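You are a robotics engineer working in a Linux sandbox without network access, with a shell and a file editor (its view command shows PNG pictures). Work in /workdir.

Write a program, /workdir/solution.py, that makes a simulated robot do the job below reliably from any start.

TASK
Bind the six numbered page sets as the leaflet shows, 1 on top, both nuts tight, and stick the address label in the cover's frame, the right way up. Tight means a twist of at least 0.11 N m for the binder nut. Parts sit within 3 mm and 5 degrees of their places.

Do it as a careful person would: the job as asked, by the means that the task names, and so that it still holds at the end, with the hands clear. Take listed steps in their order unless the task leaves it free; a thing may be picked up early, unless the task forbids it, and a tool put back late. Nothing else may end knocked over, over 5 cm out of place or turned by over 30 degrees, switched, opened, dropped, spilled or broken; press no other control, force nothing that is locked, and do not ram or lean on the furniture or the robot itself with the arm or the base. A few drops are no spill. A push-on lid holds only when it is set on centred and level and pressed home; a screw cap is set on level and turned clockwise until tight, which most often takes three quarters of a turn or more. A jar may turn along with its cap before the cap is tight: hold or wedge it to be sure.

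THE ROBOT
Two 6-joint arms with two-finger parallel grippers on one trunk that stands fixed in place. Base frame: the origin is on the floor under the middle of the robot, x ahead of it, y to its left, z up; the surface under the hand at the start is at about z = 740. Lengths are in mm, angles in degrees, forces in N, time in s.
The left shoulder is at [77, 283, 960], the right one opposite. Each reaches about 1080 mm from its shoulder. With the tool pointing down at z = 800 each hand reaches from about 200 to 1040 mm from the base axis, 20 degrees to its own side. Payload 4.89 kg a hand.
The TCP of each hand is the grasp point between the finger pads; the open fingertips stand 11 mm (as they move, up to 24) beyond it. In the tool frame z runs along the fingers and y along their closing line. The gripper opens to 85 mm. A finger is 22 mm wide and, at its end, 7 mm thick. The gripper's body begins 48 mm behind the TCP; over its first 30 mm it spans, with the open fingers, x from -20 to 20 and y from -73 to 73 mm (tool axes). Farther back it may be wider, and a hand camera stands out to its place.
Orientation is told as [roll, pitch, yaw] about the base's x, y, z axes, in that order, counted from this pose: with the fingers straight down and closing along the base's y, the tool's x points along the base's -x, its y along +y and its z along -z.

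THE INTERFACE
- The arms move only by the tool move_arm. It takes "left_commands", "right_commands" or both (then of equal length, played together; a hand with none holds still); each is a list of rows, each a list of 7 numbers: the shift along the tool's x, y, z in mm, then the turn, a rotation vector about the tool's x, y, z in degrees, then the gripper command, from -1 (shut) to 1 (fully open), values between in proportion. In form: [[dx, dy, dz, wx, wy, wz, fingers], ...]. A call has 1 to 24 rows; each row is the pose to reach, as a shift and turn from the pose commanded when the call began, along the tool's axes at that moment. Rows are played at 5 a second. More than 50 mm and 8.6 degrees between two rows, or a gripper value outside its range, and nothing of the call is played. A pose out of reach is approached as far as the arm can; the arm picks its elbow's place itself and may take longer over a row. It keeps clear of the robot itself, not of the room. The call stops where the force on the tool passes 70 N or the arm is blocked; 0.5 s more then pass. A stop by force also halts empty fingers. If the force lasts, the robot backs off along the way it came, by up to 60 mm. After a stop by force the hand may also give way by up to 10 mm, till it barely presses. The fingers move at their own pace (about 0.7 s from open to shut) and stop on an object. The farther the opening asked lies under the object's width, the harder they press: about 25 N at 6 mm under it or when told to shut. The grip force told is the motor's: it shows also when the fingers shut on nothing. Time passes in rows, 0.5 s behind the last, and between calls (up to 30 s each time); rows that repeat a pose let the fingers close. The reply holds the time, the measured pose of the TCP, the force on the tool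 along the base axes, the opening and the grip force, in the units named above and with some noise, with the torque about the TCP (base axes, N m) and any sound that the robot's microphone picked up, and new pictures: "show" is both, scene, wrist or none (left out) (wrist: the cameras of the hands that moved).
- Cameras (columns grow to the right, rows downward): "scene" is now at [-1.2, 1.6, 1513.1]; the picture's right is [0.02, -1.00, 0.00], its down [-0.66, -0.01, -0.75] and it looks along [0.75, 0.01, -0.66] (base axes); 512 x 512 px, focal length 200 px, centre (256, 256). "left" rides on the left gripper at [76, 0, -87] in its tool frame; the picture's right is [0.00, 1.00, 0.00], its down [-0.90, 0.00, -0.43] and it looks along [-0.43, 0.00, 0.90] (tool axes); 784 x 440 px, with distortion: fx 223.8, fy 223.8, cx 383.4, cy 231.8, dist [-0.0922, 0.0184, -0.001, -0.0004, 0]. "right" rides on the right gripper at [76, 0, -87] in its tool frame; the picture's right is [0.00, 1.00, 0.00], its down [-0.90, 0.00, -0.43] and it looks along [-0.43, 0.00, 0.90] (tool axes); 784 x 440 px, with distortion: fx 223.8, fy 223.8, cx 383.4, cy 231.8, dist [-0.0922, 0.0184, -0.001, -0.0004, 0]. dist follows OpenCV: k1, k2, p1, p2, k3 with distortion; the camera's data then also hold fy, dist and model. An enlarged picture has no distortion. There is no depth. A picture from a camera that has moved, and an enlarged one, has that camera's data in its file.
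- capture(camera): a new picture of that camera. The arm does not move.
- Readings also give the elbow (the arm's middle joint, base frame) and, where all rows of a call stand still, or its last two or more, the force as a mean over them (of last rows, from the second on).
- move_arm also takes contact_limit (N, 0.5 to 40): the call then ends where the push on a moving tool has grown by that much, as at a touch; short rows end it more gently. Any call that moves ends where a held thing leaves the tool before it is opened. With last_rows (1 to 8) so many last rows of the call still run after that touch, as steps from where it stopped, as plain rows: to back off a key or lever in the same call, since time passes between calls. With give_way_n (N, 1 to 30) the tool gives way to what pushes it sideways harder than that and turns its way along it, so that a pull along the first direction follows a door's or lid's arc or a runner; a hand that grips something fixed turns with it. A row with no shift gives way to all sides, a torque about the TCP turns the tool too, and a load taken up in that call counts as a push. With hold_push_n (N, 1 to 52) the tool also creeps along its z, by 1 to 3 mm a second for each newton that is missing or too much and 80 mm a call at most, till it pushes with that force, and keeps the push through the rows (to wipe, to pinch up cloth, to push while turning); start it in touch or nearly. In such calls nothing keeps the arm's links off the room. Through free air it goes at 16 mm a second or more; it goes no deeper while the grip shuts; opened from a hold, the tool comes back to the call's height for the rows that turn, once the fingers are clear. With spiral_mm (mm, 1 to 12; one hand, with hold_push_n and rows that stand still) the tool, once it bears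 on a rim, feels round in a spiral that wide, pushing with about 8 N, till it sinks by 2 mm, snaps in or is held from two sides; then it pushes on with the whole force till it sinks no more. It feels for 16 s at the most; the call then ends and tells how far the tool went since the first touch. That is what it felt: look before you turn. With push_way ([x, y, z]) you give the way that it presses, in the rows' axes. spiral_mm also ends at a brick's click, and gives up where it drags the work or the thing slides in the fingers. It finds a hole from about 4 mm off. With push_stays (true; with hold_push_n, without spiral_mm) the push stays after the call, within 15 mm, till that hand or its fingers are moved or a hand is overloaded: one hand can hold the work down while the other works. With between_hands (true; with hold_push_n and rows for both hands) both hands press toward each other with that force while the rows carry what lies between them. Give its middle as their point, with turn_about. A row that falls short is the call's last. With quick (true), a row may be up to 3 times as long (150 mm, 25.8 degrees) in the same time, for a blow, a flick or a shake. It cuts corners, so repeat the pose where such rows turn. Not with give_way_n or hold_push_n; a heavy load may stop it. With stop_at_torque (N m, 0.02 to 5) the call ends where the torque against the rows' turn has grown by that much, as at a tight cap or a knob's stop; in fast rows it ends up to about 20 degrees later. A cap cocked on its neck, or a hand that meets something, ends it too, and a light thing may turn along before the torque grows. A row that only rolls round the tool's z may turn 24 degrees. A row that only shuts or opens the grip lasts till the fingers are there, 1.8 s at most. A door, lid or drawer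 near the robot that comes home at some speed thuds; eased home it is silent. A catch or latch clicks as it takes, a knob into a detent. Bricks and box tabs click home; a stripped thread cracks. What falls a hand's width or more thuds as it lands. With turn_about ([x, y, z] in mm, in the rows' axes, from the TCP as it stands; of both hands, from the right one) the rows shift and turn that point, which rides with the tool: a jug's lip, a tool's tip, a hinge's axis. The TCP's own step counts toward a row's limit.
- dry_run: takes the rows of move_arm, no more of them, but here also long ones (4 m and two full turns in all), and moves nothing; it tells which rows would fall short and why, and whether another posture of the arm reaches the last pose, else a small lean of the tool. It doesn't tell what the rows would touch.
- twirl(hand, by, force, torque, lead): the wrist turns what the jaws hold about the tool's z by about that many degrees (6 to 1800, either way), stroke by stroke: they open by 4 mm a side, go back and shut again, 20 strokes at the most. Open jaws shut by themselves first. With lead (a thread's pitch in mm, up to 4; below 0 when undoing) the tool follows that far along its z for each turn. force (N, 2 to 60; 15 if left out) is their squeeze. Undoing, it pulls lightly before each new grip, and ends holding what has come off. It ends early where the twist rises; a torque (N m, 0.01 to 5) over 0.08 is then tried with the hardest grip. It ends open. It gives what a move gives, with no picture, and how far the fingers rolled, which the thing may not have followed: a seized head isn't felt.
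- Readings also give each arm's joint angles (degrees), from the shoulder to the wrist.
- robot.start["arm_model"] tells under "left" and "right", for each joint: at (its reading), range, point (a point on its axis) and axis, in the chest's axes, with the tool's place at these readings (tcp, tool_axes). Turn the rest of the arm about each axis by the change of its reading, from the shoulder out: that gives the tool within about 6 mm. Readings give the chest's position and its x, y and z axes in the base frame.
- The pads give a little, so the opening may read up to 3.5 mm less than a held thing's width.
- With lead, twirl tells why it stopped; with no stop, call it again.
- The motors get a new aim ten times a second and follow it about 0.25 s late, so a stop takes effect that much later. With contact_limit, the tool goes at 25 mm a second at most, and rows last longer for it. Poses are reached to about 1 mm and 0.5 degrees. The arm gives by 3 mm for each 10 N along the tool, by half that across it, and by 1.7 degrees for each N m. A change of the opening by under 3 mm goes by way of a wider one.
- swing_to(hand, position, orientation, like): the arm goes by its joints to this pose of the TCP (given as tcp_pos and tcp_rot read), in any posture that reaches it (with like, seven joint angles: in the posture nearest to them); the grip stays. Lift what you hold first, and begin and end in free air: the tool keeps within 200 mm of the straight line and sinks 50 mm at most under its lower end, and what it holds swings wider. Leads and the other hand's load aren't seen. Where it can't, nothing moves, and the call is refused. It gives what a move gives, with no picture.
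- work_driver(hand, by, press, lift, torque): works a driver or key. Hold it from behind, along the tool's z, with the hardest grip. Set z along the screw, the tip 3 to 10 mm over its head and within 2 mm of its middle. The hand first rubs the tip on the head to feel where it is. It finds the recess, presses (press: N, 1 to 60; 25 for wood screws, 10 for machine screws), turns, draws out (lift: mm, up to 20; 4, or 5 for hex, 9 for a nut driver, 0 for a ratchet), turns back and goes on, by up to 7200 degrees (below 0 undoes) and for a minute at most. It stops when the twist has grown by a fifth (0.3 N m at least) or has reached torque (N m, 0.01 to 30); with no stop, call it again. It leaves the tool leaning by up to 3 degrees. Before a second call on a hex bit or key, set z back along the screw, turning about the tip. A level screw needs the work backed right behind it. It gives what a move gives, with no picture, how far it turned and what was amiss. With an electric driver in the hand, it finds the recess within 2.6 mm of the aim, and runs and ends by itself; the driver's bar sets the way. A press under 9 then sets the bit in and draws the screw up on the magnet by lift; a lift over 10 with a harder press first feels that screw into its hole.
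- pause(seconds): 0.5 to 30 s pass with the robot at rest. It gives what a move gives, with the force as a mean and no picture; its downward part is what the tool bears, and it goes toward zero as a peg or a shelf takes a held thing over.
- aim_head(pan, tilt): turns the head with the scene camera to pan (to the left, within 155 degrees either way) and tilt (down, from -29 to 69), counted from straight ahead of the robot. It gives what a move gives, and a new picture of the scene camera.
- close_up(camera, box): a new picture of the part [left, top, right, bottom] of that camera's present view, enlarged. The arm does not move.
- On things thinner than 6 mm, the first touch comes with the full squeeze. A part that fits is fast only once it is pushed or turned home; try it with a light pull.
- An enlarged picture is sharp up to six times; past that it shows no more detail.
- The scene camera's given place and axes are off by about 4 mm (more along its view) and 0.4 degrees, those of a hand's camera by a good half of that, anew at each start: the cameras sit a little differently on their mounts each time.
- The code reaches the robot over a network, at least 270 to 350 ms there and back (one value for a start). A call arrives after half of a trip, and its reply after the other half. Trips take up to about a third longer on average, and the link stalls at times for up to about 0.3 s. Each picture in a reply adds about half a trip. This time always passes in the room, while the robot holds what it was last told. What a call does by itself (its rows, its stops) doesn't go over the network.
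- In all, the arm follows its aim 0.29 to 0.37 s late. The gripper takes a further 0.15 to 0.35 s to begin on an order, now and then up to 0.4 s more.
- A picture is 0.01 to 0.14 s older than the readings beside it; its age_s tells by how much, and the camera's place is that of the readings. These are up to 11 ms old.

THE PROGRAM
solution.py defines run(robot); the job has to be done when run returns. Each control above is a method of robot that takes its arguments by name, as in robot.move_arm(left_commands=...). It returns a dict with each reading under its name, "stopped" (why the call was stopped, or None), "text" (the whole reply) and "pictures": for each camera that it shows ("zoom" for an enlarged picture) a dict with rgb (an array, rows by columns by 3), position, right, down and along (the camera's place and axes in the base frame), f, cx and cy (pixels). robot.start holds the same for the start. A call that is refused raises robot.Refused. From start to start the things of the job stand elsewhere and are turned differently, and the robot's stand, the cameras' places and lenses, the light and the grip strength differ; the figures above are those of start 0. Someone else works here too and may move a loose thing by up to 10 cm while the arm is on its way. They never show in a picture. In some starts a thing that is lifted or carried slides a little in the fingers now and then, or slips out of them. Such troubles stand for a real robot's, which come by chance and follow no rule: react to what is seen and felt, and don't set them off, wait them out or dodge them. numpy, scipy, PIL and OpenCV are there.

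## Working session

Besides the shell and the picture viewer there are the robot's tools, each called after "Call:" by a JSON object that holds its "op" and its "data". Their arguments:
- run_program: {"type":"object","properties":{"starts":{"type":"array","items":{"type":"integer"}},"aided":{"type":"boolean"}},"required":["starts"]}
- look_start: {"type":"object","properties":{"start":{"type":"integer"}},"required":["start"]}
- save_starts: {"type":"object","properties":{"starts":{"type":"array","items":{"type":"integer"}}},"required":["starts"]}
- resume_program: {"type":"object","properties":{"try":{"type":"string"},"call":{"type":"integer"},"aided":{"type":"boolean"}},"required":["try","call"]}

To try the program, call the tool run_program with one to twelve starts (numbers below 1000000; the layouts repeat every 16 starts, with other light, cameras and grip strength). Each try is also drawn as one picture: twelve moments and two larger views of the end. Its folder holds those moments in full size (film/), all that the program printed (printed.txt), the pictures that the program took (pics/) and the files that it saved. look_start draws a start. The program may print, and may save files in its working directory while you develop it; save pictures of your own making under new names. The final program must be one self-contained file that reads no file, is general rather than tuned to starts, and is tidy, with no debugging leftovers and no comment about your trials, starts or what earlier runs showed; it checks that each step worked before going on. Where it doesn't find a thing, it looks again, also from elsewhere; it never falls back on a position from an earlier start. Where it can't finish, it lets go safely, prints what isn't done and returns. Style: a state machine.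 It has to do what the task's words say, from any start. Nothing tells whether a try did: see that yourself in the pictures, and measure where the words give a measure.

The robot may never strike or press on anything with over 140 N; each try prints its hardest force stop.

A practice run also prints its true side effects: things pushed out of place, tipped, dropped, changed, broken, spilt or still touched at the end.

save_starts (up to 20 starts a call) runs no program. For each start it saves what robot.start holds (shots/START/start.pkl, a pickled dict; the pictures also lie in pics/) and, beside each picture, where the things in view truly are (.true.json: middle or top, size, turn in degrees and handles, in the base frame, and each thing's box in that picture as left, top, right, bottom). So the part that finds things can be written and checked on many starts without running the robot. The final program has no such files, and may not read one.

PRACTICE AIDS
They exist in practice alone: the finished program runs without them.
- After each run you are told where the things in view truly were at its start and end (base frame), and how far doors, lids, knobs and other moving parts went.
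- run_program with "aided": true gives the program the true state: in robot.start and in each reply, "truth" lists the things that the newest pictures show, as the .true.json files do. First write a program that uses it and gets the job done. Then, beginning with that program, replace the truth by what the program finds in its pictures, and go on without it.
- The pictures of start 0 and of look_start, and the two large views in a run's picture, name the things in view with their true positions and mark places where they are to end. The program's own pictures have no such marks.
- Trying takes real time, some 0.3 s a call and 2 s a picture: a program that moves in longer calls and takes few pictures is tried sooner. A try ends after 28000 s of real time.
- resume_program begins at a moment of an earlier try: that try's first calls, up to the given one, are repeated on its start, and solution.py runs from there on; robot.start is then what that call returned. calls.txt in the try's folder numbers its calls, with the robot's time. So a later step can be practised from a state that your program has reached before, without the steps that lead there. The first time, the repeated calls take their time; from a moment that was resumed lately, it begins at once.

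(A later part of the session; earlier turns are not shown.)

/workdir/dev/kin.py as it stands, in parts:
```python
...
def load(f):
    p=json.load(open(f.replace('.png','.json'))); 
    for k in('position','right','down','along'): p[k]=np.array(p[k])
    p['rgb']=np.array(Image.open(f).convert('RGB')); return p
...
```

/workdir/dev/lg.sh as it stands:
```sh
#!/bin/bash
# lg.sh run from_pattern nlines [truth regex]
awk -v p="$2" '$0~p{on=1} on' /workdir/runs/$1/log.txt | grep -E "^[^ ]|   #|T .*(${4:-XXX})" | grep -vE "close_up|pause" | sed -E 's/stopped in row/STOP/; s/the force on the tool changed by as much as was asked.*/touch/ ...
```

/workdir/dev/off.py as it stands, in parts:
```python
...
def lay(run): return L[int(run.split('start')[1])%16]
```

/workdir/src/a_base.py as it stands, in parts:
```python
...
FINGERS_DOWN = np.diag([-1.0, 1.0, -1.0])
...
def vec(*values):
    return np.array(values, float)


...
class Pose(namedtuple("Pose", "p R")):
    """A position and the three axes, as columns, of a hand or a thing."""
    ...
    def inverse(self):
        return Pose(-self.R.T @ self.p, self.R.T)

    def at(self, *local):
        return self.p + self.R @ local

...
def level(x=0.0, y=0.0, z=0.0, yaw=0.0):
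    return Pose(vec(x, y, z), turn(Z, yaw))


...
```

```bash
cd /workdir; for r in 1 10 14 3 5 12; do echo "--- $r"; grep -E "# (corner|end|frame|label|bar on|bar in|nut in|nut on)|SETBACK" runs/035_start$r/log.txt | cut -c1-110 | sed 's/   # //' | paste - - ; done
```

```text
--- 1
bar in hand [-0.07  0.37 -0.61] -0.037	bar on 1.424 [ 0.23 -0.23  0.  ] 0.0
nut in hand 0.902 [-0.9  -0.19  0.  ]	nut on post 0.935 [ 0.08 -0.93  0.  ]
nut on post 0.939 [-1.32  0.7   0.  ]	nut in hand 0.777 [-1.55 -0.3   0.  ]
nut on post 0.938 [ 1.18 -0.17  0.  ]	nut on post 0.943 [-0.3  -0.51  0.  ]
label 0.821 0.67 [ 835.17 -320.06  816.  ] 21.0	label again 0.657 [-0.13 -0.77  0.  ] 0.0
frame 0.889 [-0.16  3.44  0.  ] -2.0	corner 0.778 [6.2  6.83 1.5 ] 0.0
corner 0.794 [-6.32  0.96  1.5 ] 0.5	corner 0.797 [-0.67  0.83  1.5 ] 0.0
end 0.911 0.739 [ 0.3  -0.37  0.3 ] 0.0	
--- 10
bar in hand [ 0.18  0.48 -0.83] 0.191	bar on 1.451 [-0.05  0.23  0.  ] 0.0
nut in hand 0.753 [-0.48  0.16  0.  ]	nut on post 0.917 [-0.52 -0.28  0.  ]
nut on post 0.93 [-0.24 -0.45  0.  ]	nut in hand 0.766 [0.86 0.15 0.  ]
nut on post 0.928 [-0.8  -0.31  0.  ]	nut on post 0.938 [-0.79 -1.06  0.  ]
label 0.78 0.714 [ 742.77 -595.13  816.  ] 15.5	label again 0.662 [ 0.13 -0.6   0.  ] 0.0
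frame 0.926 [0.56 2.25 0.  ] -1.5	corner 0.779 [6.31 7.01 1.5 ] 0.0
corner 0.798 [-5.35 -0.67  1.5 ] 0.5	corner 0.801 [-0.89  1.25  1.5 ] 0.0
end 0.95 0.758 [ 0.07 -0.22  0.3 ] 0.0	
--- 14
!! SETBACK calibrate the posts are not in sight	!! SETBACK pick_sheet stopped in row 7 (left hand): the held thing left the tool; the commanded pose is now th
bar in hand [-0.13 -1.66 -0.75] -0.161	bar on 1.181 [-0.27 -0.81  0.  ] 0.0
nut in hand 0.873 [-0.62 -0.38  0.  ]	nut on post 0.938 [-0.06 -0.05  0.  ]
nut on post 0.93 [ 0.01 -0.1   0.  ]	nut in hand 0.84 [-2.85  0.28  0.  ]
nut on post 0.955 [0.29 0.05 0.  ]	nut on post 0.94 [-1.44  0.53  0.  ]
label 0.695 0.653 [ 723.54 -497.85  816.  ] 12.0	label again 0.6 [ 0.04 -0.19  0.  ] 0.0
frame 0.922 [-0.91  1.03  0.  ] -1.5	corner 0.816 [6.29 6.82 1.5 ] 0.0
corner 0.798 [-3.87  1.81  1.5 ] 0.0	corner 0.796 [-1.65  1.02  1.5 ] 0.0
end 0.937 0.753 [-0.9  -0.43  0.3 ] 0.0	
--- 3
bar in hand [-0.17 -0.25 -0.75] -0.12	bar on 1.45 [0.1  0.87 0.  ] 0.0
nut in hand 0.762 [-0.37  0.07  0.  ]	nut on post 0.935 [-0.56 -0.84  0.  ]
nut on post 0.919 [-0.35 -0.44  0.  ]	!! SETBACK pick_nut the nut is not between the fingers
!! SETBACK pick_nut the nut is not to be found	!! SETBACK pick_nut the nut is not to be found
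!! SETBACK pick_nut the nut is not to be found	
--- 5
!! SETBACK pick_sheet stopped in row 7 (left hand): the held thing left the tool; the commanded pose is now th	bar in hand [-0.43  1.24 -4.88] -0.06
bar on 1.377 [-0.15 -1.14  0.  ] 0.0	!! SETBACK set_nut stopped in row 1 (right hand): the held thing left the tool; the commanded pose is now the 
nut in hand 0.742 [-0.25 -0.37  0.  ]	nut on post 0.936 [0.74 0.39 0.  ]
nut on post 0.9 [-0.37 -1.73  0.  ]	nut in hand 0.93 [ 2.41 -0.02  0.  ]
nut on post 0.929 [-0.48  0.45  0.  ]	nut on post 0.919 [ 0.14 -0.69  0.  ]
label 0.815 0.622 [ 889.11 -349.94  816.  ] -22.5	label again 0.635 [-0.17 -0.06  0.  ] 0.0
!! SETBACK peel_label stopped in row 5 (right hand): the arm was blocked (forearm on something outside); the c	label 0.835 0.635 [ 889.37 -349.9   816.  ] -22.5
label again 0.579 [-0.1  -0.33  0.  ] 0.0	!! SETBACK peel_label stopped in row 5 (right hand): the arm was blocked; the commanded pose is now the measur
label 0.837 0.634 [ 889.15 -350.05  816.  ] -22.5	label again 0.524 [-3.17  0.95  0.  ] 2.0
!! SETBACK peel_label stopped in row 5 (right hand): the arm was blocked; the commanded pose is now the measur	label 0.83 0.63 [ 889.23 -350.1   816.  ] -22.5
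label again 0.57 [-1.35  0.21  0.  ] -1.0	frame 0.94 [0.43 2.25 0.  ] -1.0
corner 0.805 [6.37 7.03 1.5 ] 0.0	corner 0.788 [-7.64 -0.52  1.5 ] 1.0
corner 0.799 [-0.51  0.87  1.5 ] 0.0	end 0.954 0.745 [-0.01 -0.45  0.3 ] -0.5
--- 12
bar in hand [-0.17  1.07 -2.75] -0.006	bar on 1.466 [-0.59  0.71  0.  ] 0.0
nut in hand 0.91 [-0.56  0.14  0.  ]	nut on post 0.951 [ 0.03 -0.57  0.  ]
nut on post 0.945 [-0.33  0.1   0.  ]	nut in hand 0.908 [ 0.71  0.27 -0.  ]
nut on post 0.943 [0.08 2.35 0.  ]	nut on post 0.927 [-1.36 -0.7   0.  ]
label 0.774 0.59 [ 876.11 -253.12  816.  ] 1.0	label again 0.61 [-0.62 -0.45  0.  ] 0.0
!! SETBACK peel_label the label does not come off	label 0.172 0.05 [ 782.72 -223.5   816.  ] -49.0
!! SETBACK peel_label the label is not where it was	label 0.219 0.101 [ 795.57 -226.48  816.  ] -41.5
!! SETBACK peel_label the label is not where it was	label 0.243 0.119 [ 802.35 -221.68  816.  ] -32.0
!! SETBACK peel_label the label is not where it was	
```

```bash
cd /workdir; W=175 dev/lg.sh 035_start12 '== peel_label' 24 'label'; grep -B12 -A8 "left the tool" runs/035_start5/log.txt | grep -v pause | cut -c1-170 | sed 's/, / /g' | head -80
```

```text
== peel_label after call 394
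395 912.0 l 14 [559.8 420.0 1219.2] [-0.2 0.1 0.0] F [0.8 0.2 -0.2] T [0.0 -0.02 0.0] w 38.3 
396 915.7 r 13 [847.3 -248.8 922.0] [-14.8 0.1 102.1] F [-0.1 0.3 -1.2] T [0.0 -0.01 -0.04] w 85.3 
   # label 0.774 0.59 [ 876.11 -253.12  816.  ] 1.0
401 922.5 r 7 [766.0 -300.5 913.6] [-71.8 0.1 90.9] F [0.3 0.1 -0.5] T [-0.01 -0.01 0.01] w 24.0 
402 924.0 r 2 [781.0 -299.6 868.9] [-71.9 0.1 90.9] F [0.4 -0.3 0.7] T [0.02 0.02 -0.02] w 24.0 
   # label again 0.61 [-0.62 -0.45  0.  ] 0.0
405 927.5 r 2 [791.7 -299.8 823.8] [-72.0 0.1 90.9] F [-0.1 0.5 -0.2] T [0.01 0.0 0.05] w 24.0 
406 929.5 r 5 [836.4 -298.0 824.2] [-71.9 0.1 90.9] F [0.0 0.2 -0.4] T [-0.01 -0.01 0.0] w 24.0 
407 931.4 r 2 [837.3 -298.1 824.4] [-72.0 0.0 90.9] F [1.4 -0.6 2.8] T [0.06 -0.08 -0.07] w 0.1 
      T address label (876.0 -253.0 819.0) -89.0 0 [815.0 823.0]
408 933.1 r 3 [837.5 -298.1 824.9] [-71.6 0.3 90.9] F [2.0 -0.2 -3.8] T [-0.13 0.11 -0.16] w 0.1 
409 934.5 r 2 [837.4 -298.0 825.6] [-71.3 0.4 90.8] F [3.2 1.0 -11.8] T [-0.33 0.32 -0.11] w 0.1 
410 936.4 r 4 [838.9 -297.9 830.7] [-71.1 0.5 90.7] F [6.1 1.1 -14.4] T [-0.39 0.34 -0.13] w 0.8 
      T address label (878.0 -253.0 823.0) -89.0 2 [818.0 829.0]
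      T label feeder (926.0 -252.0 780.0) -89.0 2 [740.0 820.0]
!! SETBACK peel_label the label does not come off
== recover after call 410
      T address label (878.0 -253.0 824.0) -89.0 2 [818.0 829.0]
412 941.0 r 8 [793.9 -299.2 920.3] [-72.1 -0.1 91.0] F [0.4 0.0 0.4] T [-0.02 0.0 0.01] w 0.4 
      T address label (832.0 -255.0 899.0) -86.0 27 [878.0 920.0]
      T label feeder (918.0 -253.0 777.0) -90.0 0 [740.0 815.0]
== peel_label after call 412
413 943.5 r 7 [847.4 -256.6 921.9] [-14.9 0.0 101.6] F [0.3 -0.2 -0.3] T [-0.03 0.03 0.01] w 84.7 
== check_sheet after call 62
64 126.3 close_up right [814.0 -23.5 956.5] [16.0 25.9 -118.9]
   # sheet page set 5 0.704 [-0.26 -0.25  0.  ] 0.0
   # tips 2.129 2.002
   # posts [-0.98  0.04  0.  ] 79.424
== pick_sheet after call 64
65 130.7 l 12 [797.5 294.4 1011.4] [-17.8 -0.3 89.5] F [0.3 0.1 -0.7] T [0.01 0.02 0.0] w 18.0 
66 132.3 l 2 [824.4 287.1 956.3] [-5.9 0.1 89.6] F [-0.2 -0.2 -0.2] T [-0.01 0.03 -0.02] w 18.0 
67 135.0 l 3 [821.7 286.2 918.1] [-0.1 0.1 89.9] F [0.1 0.1 -0.7] T [0.01 0.0 0.01] w 18.0 
68 137.2 l 2 [821.8 285.3 918.0] [0.0 0.1 90.0] F [-0.9 -0.6 0.8] T [0.0 0.05 0.04] w 2.7 
      T green page set (822.0 290.0 847.0) -90.0 90 [764.0 930.0]
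69 139.4 l 22 [760.0 282.8 1030.6] [-26.0 0.3 89.9] F [-1.6 1.1 -0.2] T [-0.01 -0.02 -0.01] w 0.0 stopped in row 7 (left hand): the held thing left the tool; the 
!! SETBACK pick_sheet stopped in row 7 (left hand): the held thing left the tool; the commanded pose is now the measured one
== recover after call 69
== pick_sheet after call 70
71 143.2 l 1 [794.8 288.4 1011.9] [-18.1 -0.3 89.8] F [-0.5 0.2 0.3] T [-0.01 0.0 -0.01] w 17.8 
72 144.7 l 2 [823.9 290.1 957.3] [-5.6 0.2 89.8] F [-0.8 0.8 -0.4] T [-0.02 0.01 -0.03] w 17.8 
73 147.3 l 3 [825.1 287.5 917.2] [-0.1 -0.2 89.8] F [0.1 -0.5 0.3] T [-0.03 0.02 -0.03] w 17.8 
74 149.1 l 2 [824.1 287.6 917.3] [0.6 -0.2 89.9] F [-2.6 0.5 1.1] T [0.02 0.31 0.08] w 2.1 
      T green page set (823.0 290.0 847.0) -90.0 91 [764.0 930.0]
--
194 389.9 r 19 [675.6 -118.7 919.0] [0.0 -31.9 25.9] F [0.8 0.1 0.9] T [0.02 0.02 0.01] w 38.1 
195 391.7 r 4 [677.6 -122.2 821.7] [-0.2 -32.2 25.8] F [-0.3 0.3 -1.2] T [0.01 0.06 0.0] w 38.1 
197 393.1 close_up right [677.6 -122.3 821.9] [-0.2 -32.2 25.8]
   # nut 1.85 [ 715.57 -102.33  751.  ] [ 713.73 -103.05  753.  ] 25.909
198 394.9 r 1 [697.2 -109.9 784.9] [-0.2 -32.2 25.9] F [-0.1 0.7 0.2] T [0.01 0.03 0.02] w 38.1 
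199 396.9 r 5 [708.2 -106.3 766.0] [-0.2 -32.2 25.8] F [0.5 0.7 -0.2] T [0.01 0.01 0.0] w 38.1 
200 398.9 r 2 [708.3 -106.4 766.4] [0.0 -31.8 25.7] F [-0.1 -0.4 1.1] T [-0.01 -0.02 0.02] w 24.2 
      T binder nut (715.0 -104.0 747.0) -109.0 1 [740.0 753.0]
201 401.3 r 7 [680.4 -119.4 918.0] [0.0 -31.9 26.2] F [-0.9 0.9 -0.2] T [0.01 -0.01 0.04] w 0.2 
      T binder nut (685.0 -118.0 746.0) -59.0 0 [740.0 753.0]
== set_nut after call 201
202 402.4 r 6 [680.2 -119.2 919.4] [0.0 -32.1 26.2] F [-2.0 0.0 -0.3] T [0.0 -0.1 -0.01] w 0.2 stopped in row 1 (right hand): the held thing left the tool; the co
!! SETBACK set_nut stopped in row 1 (right hand): the held thing left the tool; the commanded pose is now the measured one
== recover after call 202
204 406.9 r 8 [659.6 -130.5 1026.7] [0.0 -32.0 26.2] F [-1.1 -0.1 -0.3] T [0.01 0.01 -0.01] w 0.2 
== pick_nut after call 204
205 410.0 r 10 [561.9 -419.1 1219.2] [0.0 0.0 0.0] F [-0.5 -1.3 -0.4] T [-0.05 0.0 0.05] w 0.2 
206 410.0 close_up scene
207 415.0 r 17 [594.7 -244.7 855.4] [14.2 23.1 -129.1] F [0.3 -0.2 0.4] T [0.0 -0.05 0.01] w 85.4 
```

```bash
cd /workdir; cat > dev/t30.py <<'EOF'
from off import *
import re
for run in ['034_start0','034_start3','034_start7']+['035_start%d'%k for k in(1,10,14,5,12)]:
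    lines=open(f'/workdir/runs/{run}/log.txt').read().split('== peel_label',1)[1].split('== lay_label')[0].split('\n')
    lab=lay(run)[0]; Lb=level(lab[0],lab[1],815,lab[2]+90); n=0; print(run)
    for l in lines:
        m=re.match(r'(\d+) [\d.]+ r \d+ (\[.*?\]) (\[.*?\]) F (\[.*?\]) T (\[.*?\]) w ([\d.]+)',l)
        if m and float(m[6])<3 and n<4:
            T=Pose(vec(*eval(m[2])),Rotation.from_euler('xyz',eval(m[3]),degrees=True).as_matrix()@FINGERS_DOWN); n+=1
            print('  ',m[1],'tip',Lb.inverse().at(*T.at(0,0,23.5)).round(1),'F',(Lb.R.T@eval(m[4])).round(1),'T',Lb.R.T@eval(m[5]),m[6])
EOF
cd dev; python3 t30.py; cd ..; grep -n "label" dev/e1[0-9].py | head -5; ls runs/013_start3 runs/031_start3
```

```text
034_start0
   358 tip [-17.9 -43.4   2.8] F [-0.4 -1.  -0.7] T [-0.09  0.13  0.08] 0.7
   359 tip [-17.8 -43.2   3.6] F [ 1.5  0.  -8.5] T [-0.27  0.31 -0.01] 0.9
   360 tip [-18.4 -44.1  10.3] F [-0.6  0.   0.3] T [ 0.01 -0.    0.01] 0.5
   361 tip [-17.7 -43.5  15.2] F [ 0.   0.3 -0.2] T [-0.02  0.01  0.04] 0.5
034_start3
   414 tip [-17.1 -43.4   2.1] F [ 0.2 -0.6  0.9] T [-0.   -0.02  0.01] 0.5
   415 tip [-17.1 -43.2   2.7] F [-1.6  0.2 -6.8] T [-0.17  0.25 -0.04] 0.5
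   416 tip [-17.2 -43.    5.6] F [-6.8 -1.8 -6. ] T [-0.23 -0.02 -0.22] 1.7
   417 tip [-19.9 -44.4  18.9] F [-0.1 -0.3  0.6] T [-0.02  0.01  0.  ] 0.1
034_start7
   403 tip [-19.9 -43.3   3.1] F [ 0.1 -0.7  1.2] T [ 0.01 -0.03  0.07] 0.4
   404 tip [-20.  -43.1   3.6] F [-0.4  0.9 -5. ] T [-0.15  0.13 -0.16] 0.4
   405 tip [-19.  -43.4   5.7] F [  1.6  -0.3 -10.2] T [-0.31  0.32  0.  ] 0.8
   406 tip [-19.8 -43.5  14.7] F [ 1.3 -0.2 -1.1] T [-0.01  0.02  0.02] 0.3
035_start1
   424 tip [-16.7 -46.1   2. ] F [1.  0.4 2. ] T [ 0.08 -0.12 -0.02] 0.4
   425 tip [-16.8 -46.1   2.8] F [ 3.2 -1.8 -3.9] T [-0.16  0.06 -0.12] 0.4
   426 tip [-17.2 -45.7   3.3] F [ 1.4 -3.8 -8.9] T [-0.27  0.23 -0.12] 0.7
   427 tip [-17.7 -45.2  14.6] F [ 0.5 -0.5 -0.1] T [-0.02 -0.05 -0.02] 0.3
035_start10
   390 tip [-17.6 -44.8   2.8] F [-0.2  0.5  0. ] T [0.01 0.01 0.01] 0.4
   391 tip [-17.5 -44.7   3.3] F [-2.2  2.7 -7.6] T [-0.2   0.19 -0.02] 0.9
   392 tip [-16.6 -44.7   5.4] F [  1.9   3.4 -10.9] T [-0.27  0.32  0.  ] 0.9
   393 tip [-17.5 -45.3  14.5] F [0.  0.5 0.1] T [ 0.01 -0.    0.  ] 0.5
035_start14
   415 tip [-19.1 -46.3   3.4] F [ 0.  -0.9  0.2] T [-0.03  0.08  0.02] 0.6
   416 tip [-19.  -46.4   3.7] F [-3.6 -2.1 -5.1] T [-0.18  0.22  0.03] 0.7
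   417 tip [-18.5 -45.5   9.7] F [-0.5 -0.8 -0.6] T [0.   0.01 0.  ] 0.5
   418 tip [-18.6 -45.2  14.7] F [0.6 0.5 0.2] T [0.01 0.01 0.01] 0.5
035_start5
   436 tip [-18. -45.   3.] F [0.1 3.3 0.2] T [-0.06  0.07  0.1 ] 0.6
   437 tip [-18.  -45.    2.9] F [-2.9  2.9  0.3] T [-0.05  0.07  0.12] 0.6
   438 tip [-17.9 -45.    3. ] F [-1.2  2.9 -2.6] T [-0.1   0.1  -0.09] 0.6
   439 tip [-16.1 -44.8  11. ] F [-1.1 -0.2  0.2] T [0.02 0.02 0.02] 0.6
035_start12
   407 tip [-17.1 -44.5   2.1] F [ 1.4 -0.6  2.8] T [ 0.06 -0.08 -0.07] 0.1
   408 tip [-17.  -44.5   2.5] F [ 2.  -0.2 -3.8] T [-0.13  0.11 -0.16] 0.1
   409 tip [-17.1 -44.4   3.1] F [  3.2   0.9 -11.8] T [-0.32  0.33 -0.11] 0.1
   410 tip [-15.6 -44.4   8.1] F [  6.1   1.  -14.4] T [-0.38  0.35 -0.13] 0.8
dev/e10.py:4:    t=truth(robot.start,'label')[0]
dev/e10.py:11:        st(b,h,tag); q,Q=b.pose(h); shot(b,'left',q+40*Q[:,2],60); trr(b,'label')
dev/e11.py:3:    t=truth(robot.start,'label')[0]
dev/e11.py:11:        st(b,h,tag); q,Q=b.pose(h); shot(b,'left',q+40*Q[:,2],50); trr(b,'label')
dev/e12.py:12:        st(b,h,tag); q,Q=b.pose(h); shot(b,'left',q+40*Q[:,2]-off*v,50); trr(b,'label')
runs/013_start3:
calls.txt
film
film.png
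log.txt
pics
printed.txt
solution.py

runs/031_start3:
calls.txt
film
film.png
log.txt
pics
printed.txt
solution.py
```

```bash
cd /workdir; W=200 dev/lg.sh 035_start5 '== peel_label' 44 'label|bar|nut|cover' | cut -c1-190; grep -A40 "== pick_nut" runs/035_start3/log.txt | grep -vE "pause" | awk '/== pick_nut/{n++} n>=2' | cut -c1-150 | sed 's/, / /g' | head -64
```

```text
== peel_label after call 384
385 871.0 l 15 [556.9 422.4 1217.0] [-0.1 0.0 0.1] F [0.3 0.4 0.3] T [0.0 -0.02 0.0] w 37.9 
386 874.4 r 12 [848.7 -341.0 920.3] [-14.9 0.0 95.5] F [-0.5 1.2 -0.2] T [0.02 -0.03 -0.01] w 85.0 
   # label 0.815 0.622 [ 889.11 -349.94  816.  ] -22.5
391 880.9 r 8 [771.3 -350.3 915.6] [-71.7 0.1 67.6] F [0.1 0.1 -1.1] T [0.0 -0.02 -0.02] w 24.4 
392 882.4 r 2 [784.4 -356.1 871.2] [-72.1 0.0 67.6] F [-0.5 -0.1 -0.2] T [-0.02 0.02 0.01] w 24.4 
   # label again 0.635 [-0.17 -0.06  0.  ] 0.0
395 885.8 r 2 [792.9 -360.4 824.7] [-72.0 0.0 67.5] F [0.3 -0.5 -0.4] T [0.03 0.01 0.01] w 24.4 
396 888.6 r 5 [823.2 -371.0 836.1] [-72.0 0.0 67.6] F [-1.6 0.4 0.0] T [0.01 0.0 0.01] w 24.4 STOP 5 (right hand): the arm was blocked (forearm on something outside)
!! SETBACK peel_label STOP 5 (right hand): the arm was blocked (forearm on something outside)
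== recover after call 396
398 893.3 r 9 [783.4 -355.4 920.8] [-72.0 0.0 67.6] F [-0.5 -0.3 -0.5] T [0.01 -0.01 0.02] w 24.4 
== peel_label after call 398
399 896.0 r 8 [860.6 -350.5 923.4] [-15.1 0.0 94.6] F [-0.2 -0.1 -0.2] T [-0.04 0.01 0.01] w 85.2 
   # label 0.835 0.635 [ 889.37 -349.9   816.  ] -22.5
404 902.8 r 8 [770.1 -350.4 912.6] [-72.0 0.0 67.6] F [-0.4 0.0 0.7] T [0.0 -0.01 -0.02] w 24.6 
405 904.2 r 2 [784.9 -354.7 867.9] [-72.1 0.0 67.6] F [0.0 -0.1 0.0] T [0.0 0.01 0.0] w 24.6 
   # label again 0.579 [-0.1  -0.33  0.  ] 0.0
408 907.7 r 2 [793.6 -358.9 824.9] [-72.1 0.1 67.6] F [0.3 0.0 -0.2] T [0.04 0.02 0.02] w 24.6 
409 910.6 r 5 [827.0 -370.7 837.9] [-72.1 0.1 67.6] F [0.8 -0.2 0.7] T [0.01 0.0 0.0] w 24.6 STOP 5 (right hand): the arm was blocked
      T address label (889.0 -350.0 818.0) -112.0 0 [815.0 821.0]
!! SETBACK peel_label STOP 5 (right hand): the arm was blocked
== recover after call 409
411 915.0 r 8 [787.6 -354.1 922.2] [-72.1 0.1 67.6] F [0.3 0.3 0.2] T [-0.02 0.01 0.0] w 24.6 
== peel_label after call 411
412 917.7 r 8 [860.8 -350.5 922.1] [-15.0 0.2 94.8] F [-0.1 -0.5 -0.3] T [0.03 0.02 -0.02] w 85.0 
   # label 0.837 0.634 [ 889.15 -350.05  816.  ] -22.5
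417 924.2 r 8 [770.2 -348.4 914.2] [-72.0 -0.1 67.6] F [0.4 0.5 -0.1] T [0.01 -0.03 0.01] w 24.0 
418 925.6 r 2 [784.2 -354.6 867.9] [-72.1 0.0 67.6] F [-0.2 -0.9 -0.4] T [0.02 0.04 -0.01] w 24.0 
   # label again 0.524 [-3.17  0.95  0.  ] 2.0
421 929.2 r 2 [792.2 -358.8 827.0] [-72.0 0.0 67.6] F [-0.1 -0.3 1.0] T [0.0 0.03 0.01] w 24.0 
422 932.1 r 5 [826.3 -372.1 837.8] [-72.0 0.0 67.6] F [-0.3 -1.0 -0.5] T [0.01 -0.02 -0.02] w 24.0 STOP 5 (right hand): the arm was blocked
!! SETBACK peel_label STOP 5 (right hand): the arm was blocked
== recover after call 422
424 936.9 r 9 [787.4 -356.7 921.2] [-72.0 0.0 67.6] F [-0.2 -1.7 -0.3] T [-0.01 -0.01 0.01] w 24.0 
== peel_label after call 424
425 939.6 r 8 [860.3 -349.9 921.6] [-15.3 0.0 94.9] F [0.4 0.1 -0.3] T [0.01 -0.01 0.02] w 85.2 
   # label 0.83 0.63 [ 889.23 -350.1   816.  ] -22.5
430 946.3 r 8 [769.9 -350.4 914.8] [-71.9 -0.1 67.5] F [0.1 -0.4 -0.3] T [0.0 -0.03 -0.04] w 23.9 
431 947.7 r 2 [784.2 -353.8 869.5] [-72.1 -0.1 67.5] F [-0.4 -0.7 -0.5] T [0.0 0.01 0.0] w 23.9 
   # label again 0.57 [-1.35  0.21  0.  ] -1.0
434 951.1 r 2 [794.3 -359.7 824.3] [-72.1 -0.1 67.5] F [-0.6 -0.4 -0.6] T [0.04 -0.01 0.01] w 23.9 
435 953.3 r 5 [834.2 -375.5 828.0] [-72.2 -0.1 67.6] F [0.8 0.3 -0.3] T [0.01 -0.03 -0.03] w 23.9 
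436 955.4 r 2 [834.8 -376.5 825.4] [-71.6 0.2 67.8] F [1.3 3.0 0.2] T [-0.03 0.09 0.1] w 0.6 
== pick_nut after call 272
273 585.0 r 15 [558.5 -419.9 1219.2] [-0.1 -0.3 0.0] F [0.4 0.5 -0.6] T [0.01 0.04 -0.01] w 38.3 
274 585.0 close_up scene
275 585.0 close_up scene
276 585.0 close_up scene
277 585.0 close_up scene
278 592.1 r 16 [905.0 -27.9 1026.3] [12.5 20.7 -124.8] F [0.9 -0.5 0.1] T [-0.04 0.04 0.02] w 85.3 
280 593.5 close_up right [905.0 -27.8 1026.3] [12.5 20.7 -124.8]
281 597.4 r 8 [832.0 -305.7 1028.2] [12.7 20.8 -141.8] F [-0.3 0.1 -0.9] T [-0.01 0.04 0.03] w 85.3 
283 598.7 close_up right [832.0 -305.7 1028.2] [12.7 20.8 -141.8]
284 601.8 r 7 [668.5 -195.9 855.3] [14.4 23.1 -126.5] F [0.3 -0.3 0.8] T [0.02 0.02 -0.03] w 85.3 
286 603.1 close_up right [668.6 -196.1 855.5] [14.3 23.1 -126.6]
   # nut 1.938 [ 721.61 -178.14  751.  ] [ 721.51 -178.16  753.  ] 0.0
287 608.6 r 19 [712.1 -181.8 916.2] [0.0 -9.9 19.8] F [-0.1 0.2 -0.7] T [0.01 -0.02 0.04] w 38.4 
288 610.1 r 3 [709.6 -182.4 822.2] [0.1 -9.9 19.8] F [-0.1 0.1 0.1] T [0.0 0.01 0.01] w 38.4 
290 611.4 close_up right [709.7 -182.4 822.2] [0.0 -9.9 19.8]
   # nut 1.991 [ 722.17 -178.2   751.  ] [ 721.14 -178.6   753.  ] 20.082
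291 614.0 r 1 [715.8 -179.9 786.5] [0.0 -9.9 19.8] F [-0.4 -1.3 0.0] T [0.02 -0.01 0.01] w 38.4 
      T binder nut (729.0 -81.0 746.0) 173.0 0 [740.0 753.0]
292 616.1 r 5 [720.5 -178.6 767.7] [0.0 -9.9 20.3] F [0.4 0.9 -0.4] T [-0.01 0.02 0.0] w 38.4 
293 618.0 r 2 [720.4 -178.6 767.7] [0.0 -9.9 20.3] F [-0.2 0.6 0.1] T [-0.01 -0.01 0.0] w 0.2 
!! SETBACK pick_nut the nut is not between the fingers
== recover after call 293
295 622.6 r 9 [713.8 -181.1 881.6] [0.0 -9.9 20.3] F [0.1 -0.2 0.7] T [-0.02 -0.02 0.03] w 0.2 
== pick_nut after call 295
296 626.0 r 12 [561.0 -421.5 1220.4] [-0.1 0.1 -0.1] F [-0.8 0.2 0.0] T [0.0 0.0 0.02] w 0.2 
297 626.0 close_up scene
298 626.0 close_up scene
299 626.0 close_up scene
300 626.0 close_up scene
301 632.4 r 16 [906.2 -29.8 1026.3] [12.4 20.5 -124.9] F [0.0 -0.3 0.3] T [0.01 -0.01 0.02] w 84.8 
303 633.7 close_up right [906.0 -29.6 1026.6] [12.5 20.6 -124.8]
304 637.0 r 8 [832.1 -304.4 1025.0] [12.6 20.9 -141.5] F [0.3 0.5 0.0] T [-0.05 -0.01 -0.02] w 84.8 
306 638.4 close_up right [832.1 -304.2 1025.0] [12.6 20.8 -141.5]
307 641.2 r 7 [625.2 -147.0 1022.7] [12.8 20.6 -125.0] F [-0.3 -0.3 0.0] T [0.02 0.01 0.02] w 84.8 
309 642.6 close_up right [625.5 -147.1 1023.0] [12.6 20.5 -125.1]
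310 647.2 r 16 [562.4 -420.1 1221.0] [0.3 0.1 0.2] F [0.4 -0.7 0.0] T [0.02 -0.03 0.03] w 84.8 
311 652.2 l 20 [839.2 338.7 1025.5] [12.3 20.4 -156.1] F [0.6 -0.3 -0.5] T [0.04 0.02 0.01] w 85.1 
313 653.5 close_up left [839.2 339.1 1025.2] [12.5 20.5 -156.1]
314 656.2 l 6 [647.3 250.1 1026.6] [12.4 20.8 -166.6] F [1.3 0.3 -0.3] T [0.01 0.02 0.01] w 85.1 
316 657.5 close_up left [647.8 250.3 1026.9] [12.4 20.6 -166.7]
317 663.3 l 21 [559.3 420.2 1220.2] [-0.2 -0.2 0.1] F [0.0 0.4 0.4] T [-0.02 -0.01 0.01] w 85.1 
318 668.2 r 20 [723.0 -516.5 1025.2] [12.4 20.7 -158.9] F [0.6 -0.7 0.4] T [0.01 0.01 0.0] w 84.8 
320 669.5 close_up right [722.9 -516.5 1025.4] [12.5 20.7 -158.7]
!! SETBACK pick_nut the nut is not to be found
== recover after call 320
== pick_nut after call 321
322 676.9 r 20 [560.2 -419.1 1218.4] [-0.2 -0.2 -0.1] F [-0.2 0.4 -0.1] T [0.01 0.0 0.03] w 84.9 
323 676.9 close_up scene
324 676.9 close_up scene
325 676.9 close_up scene
326 676.9 close_up scene
327 683.4 r 16 [904.8 -27.4 1024.1] [12.6 20.3 -124.6] F [-0.2 -0.7 -0.3] T [0.02 0.0 0.01] w 84.8 
329 684.7 close_up right [904.9 -27.8 1024.6] [12.6 20.4 -124.5]
330 688.7 r 8 [829.5 -303.7 1022.9] [12.6 20.8 -141.6] F [-0.5 0.5 -0.4] T [-0.02 -0.01 0.0] w 84.8 
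332 690.0 close_up right [829.5 -303.6 1022.9] [12.6 20.8 -141.6]
333 693.7 r 7 [627.9 -146.6 1027.2] [12.5 20.4 -125.2] F [0.6 0.3 0.2] T [-0.02 0.0 0.0] w 84.8 
335 695.0 close_up right [627.9 -146.6 1027.2] [12.5 20.4 -125.2]
336 699.8 r 16 [562.1 -419.7 1221.1] [0.2 0.0 0.1] F [-0.5 0.5 0.3] T [-0.02 -0.03 -0.01] w 84.8 
337 704.8 l 20 [837.9 339.5 1024.9] [12.3 20.6 -156.1] F [-0.3 -0.2 0.0] T [0.01 -0.02 0.02] w 85.1 
339 706.1 close_up left [837.8 339.7 1025.2] [12.4 20.6 -155.9]
340 708.8 l 6 [647.5 248.6 1024.5] [12.6 20.8 -166.7] F [-0.2 0.3 -0.9] T [-0.01 0.03 -0.02] w 85.1 
342 710.1 close_up left [647.7 248.8 1024.7] [12.5 20.5 -166.8]
343 715.9 l 21 [559.9 422.4 1220.0] [0.1 0.4 0.1] F [-0.1 0.7 -0.2] T [0.0 0.01 0.03] w 85.1 
```

```bash
cd /workdir; cat dev/kin.py | head -50; python3 - <<'EOF'
import pickle
s=pickle.load(open('/workdir/shots/5/start.pkl','rb'))
import json; print(json.dumps(s['arm_model']['right'])[:1500])
EOF
grep -B14 -A3 "not in sight" runs/035_start14/log.txt | grep -v pause | cut -c1-140; ls runs/035_start5/film
```

```text
import numpy as np, pickle, json, math
from lib import *
from PIL import Image
class Kin:
    def __init__(s,start,h):
        m=start['arm_model'][h]; s.at=np.array(m['at']); s.rng=np.array(m['range'],float)
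        C=np.array(start['chest position']); 
        s.pt=np.array(m['point'])+C; s.ax=np.array(m['axis']); s.tcp=np.array(m['tcp'])+C; s.R=np.array(m['tool_axes']).T
    def fk(s,q,full=False):
        R=np.eye(3); t=np.zeros(3); P=[];A=[]
        for i in range(7):
            P.append(R@s.pt[i]+t); A.append(R@s.ax[i])
            if i==2: continue
            Q=Rot.from_rotvec(s.ax[i]/np.linalg.norm(s.ax[i])*math.radians(q[i]-s.at[i])).as_matrix()
            t=R@(s.pt[i]-Q@s.pt[i])+t; R=R@Q
        if full: return R@s.tcp+t,R@s.R,np.array(P),np.array(A)
        return R@s.tcp+t,R@s.R
    def ik(s,p,R,q0=None,it=100):
        q=np.array(s.at if q0 is None else q0,float)
        for k in range(it):
            t,Q,P,A=s.fk(q,True)
            e=np.r_[p-t,200*Rot.from_matrix(R@Q.T).as_rotvec()]
            if np.linalg.norm(e)<0.05: break
            J=np.vstack([np.cross(A,t-P).T,200*A.T])
            dq=np.degrees(np.linalg.solve(J.T@J+30*np.eye(7),J.T@e))
            dq*=min(1,15/np.abs(dq).max())
            q=np.clip(q+dq,s.rng[:,0],s.rng[:,1])
        return q,np.linalg.norm(e)
def load(f):
    p=json.load(open(f.replace('.png','.json'))); 
    for k in('position','right','down','along'): p[k]=np.array(p[k])
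    p['rgb']=np.array(Image.open(f).convert('RGB')); return p
def ray(pic,uv):
    uv=np.asarray(uv,float)
    x=(uv[...,0]-pic['cx'])/pic['f']; y=(uv[...,1]-pic['cy'])/pic.get('fy',pic['f'])
    if pic.get('dist') is not None:
        k1,k2,p1,p2,k3=pic['dist']; xd,yd=x,y
        for _ in range(30):
            r2=x*x+y*y; g=1+k1*r2+k2*r2*r2+k3*r2**3
            x,y=(xd-2*p1*x*y-p2*(r2+2*x*x))/g,(yd-p1*(r2+2*y*y)-2*p2*x*y)/g
    return x[...,None]*pic['right']+y[...,None]*pic['down']+pic['along']
def onz(pic,uv,z):
    d=ray(pic,uv); return pic['position']+d*((z-pic['position'][2])/d[...,2])[...,None]
def tri(obs):
    A=np.zeros((3,3));b=np.zeros(3)
    for pic,uv in obs:
        d=ray(pic,uv); d/=np.linalg.norm(d); M=np.eye(3)-np.outer(d,d); A+=M; b+=M@pic['position']
    return np.linalg.solve(A,b)
{"at": [17.23, 8.01, 0.0, 87.49, 95.58, 89.94, 17.28], "range": [[-170.0, 170.0], [-95.0, 112.0], [0.0, 0.0], [2.0, 164.0], [-66.0, 273.0], [-170.0, 170.0], [-175.0, 175.0]], "point": [[60.0, -420.0, 0.0], [19.1, -288.2, 0.0], [19.1, -288.2, 0.0], [114.5, -395.8, 420.8], [487.2, -280.2, 383.3], [449.6, -158.9, 383.3], [545.2, -129.1, 283.4]], "axis": [[0.0, 0.0, 1.0], [-0.2962, 0.9551, 0.0], [0.0, 0.0, 0.0], [-0.2962, 0.9551, 0.0], [0.2962, -0.9551, 0.0], [-0.9551, -0.2962, -0.0013], [0.001, 0.0014, -1.0]], "slides": [false, false, false, false, false, false, false], "tcp": [545.3, -128.9, 141.3], "tool_axes": [[-1.0, 0.0009, -0.001], [0.0009, 1.0, 0.0014], [0.001, 0.0014, -1.0]]}
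      T binder nut (807.0, -263.0, 746.0) -93.0 0 [740.0, 753.0]
      T post binder (860.0, -100.0, 818.0) -90.0 0 [800.0, 836.0]
2 4.8 r 8 [558.0, -419.3, 1219.5] [0.2, 0.0, 0.0] F [-0.6, -0.4, -0.3] T [0.0, 0.0, 0.01] w 85.2 
3 6.3 aim_head 
4 6.3 close_up scene
5 6.3 close_up scene
6 6.3 close_up scene
== calibrate after call 6
7 14.2 l 22 [903.4, -77.4, 897.0] [-21.0, -0.2, 58.5] F [-0.5, 0.1, 0.1] T [-0.01, 0.03, -0.02] w 85.1 
      T leaflet (1165.0, -18.0, 873.0) -70.0 0 [740.0, 1005.0]
      T label feeder (772.0, -487.0, 777.0) -78.0 0 [740.0, 815.0]
9 15.6 close_up left [903.3, -77.4, 897.7] [-21.1, -0.2, 58.5]
   # tips 2.634 1.207
!! SETBACK calibrate the posts are not in sight
== recover after call 9
11 20.9 l 8 [886.2, -66.1, 1007.7] [-21.1, -0.2, 58.5] F [0.4, -0.8, -0.6] T [0.01, 0.02, -0.01] w 85.1 
00_0s.png
01_41s.png
02_84s.png
03_126s.png
04_184s.png
05_259s.png
06_321s.png
07_445s.png
08_619s.png
09_769s.png
10_900s.png
11_1050s.png
```

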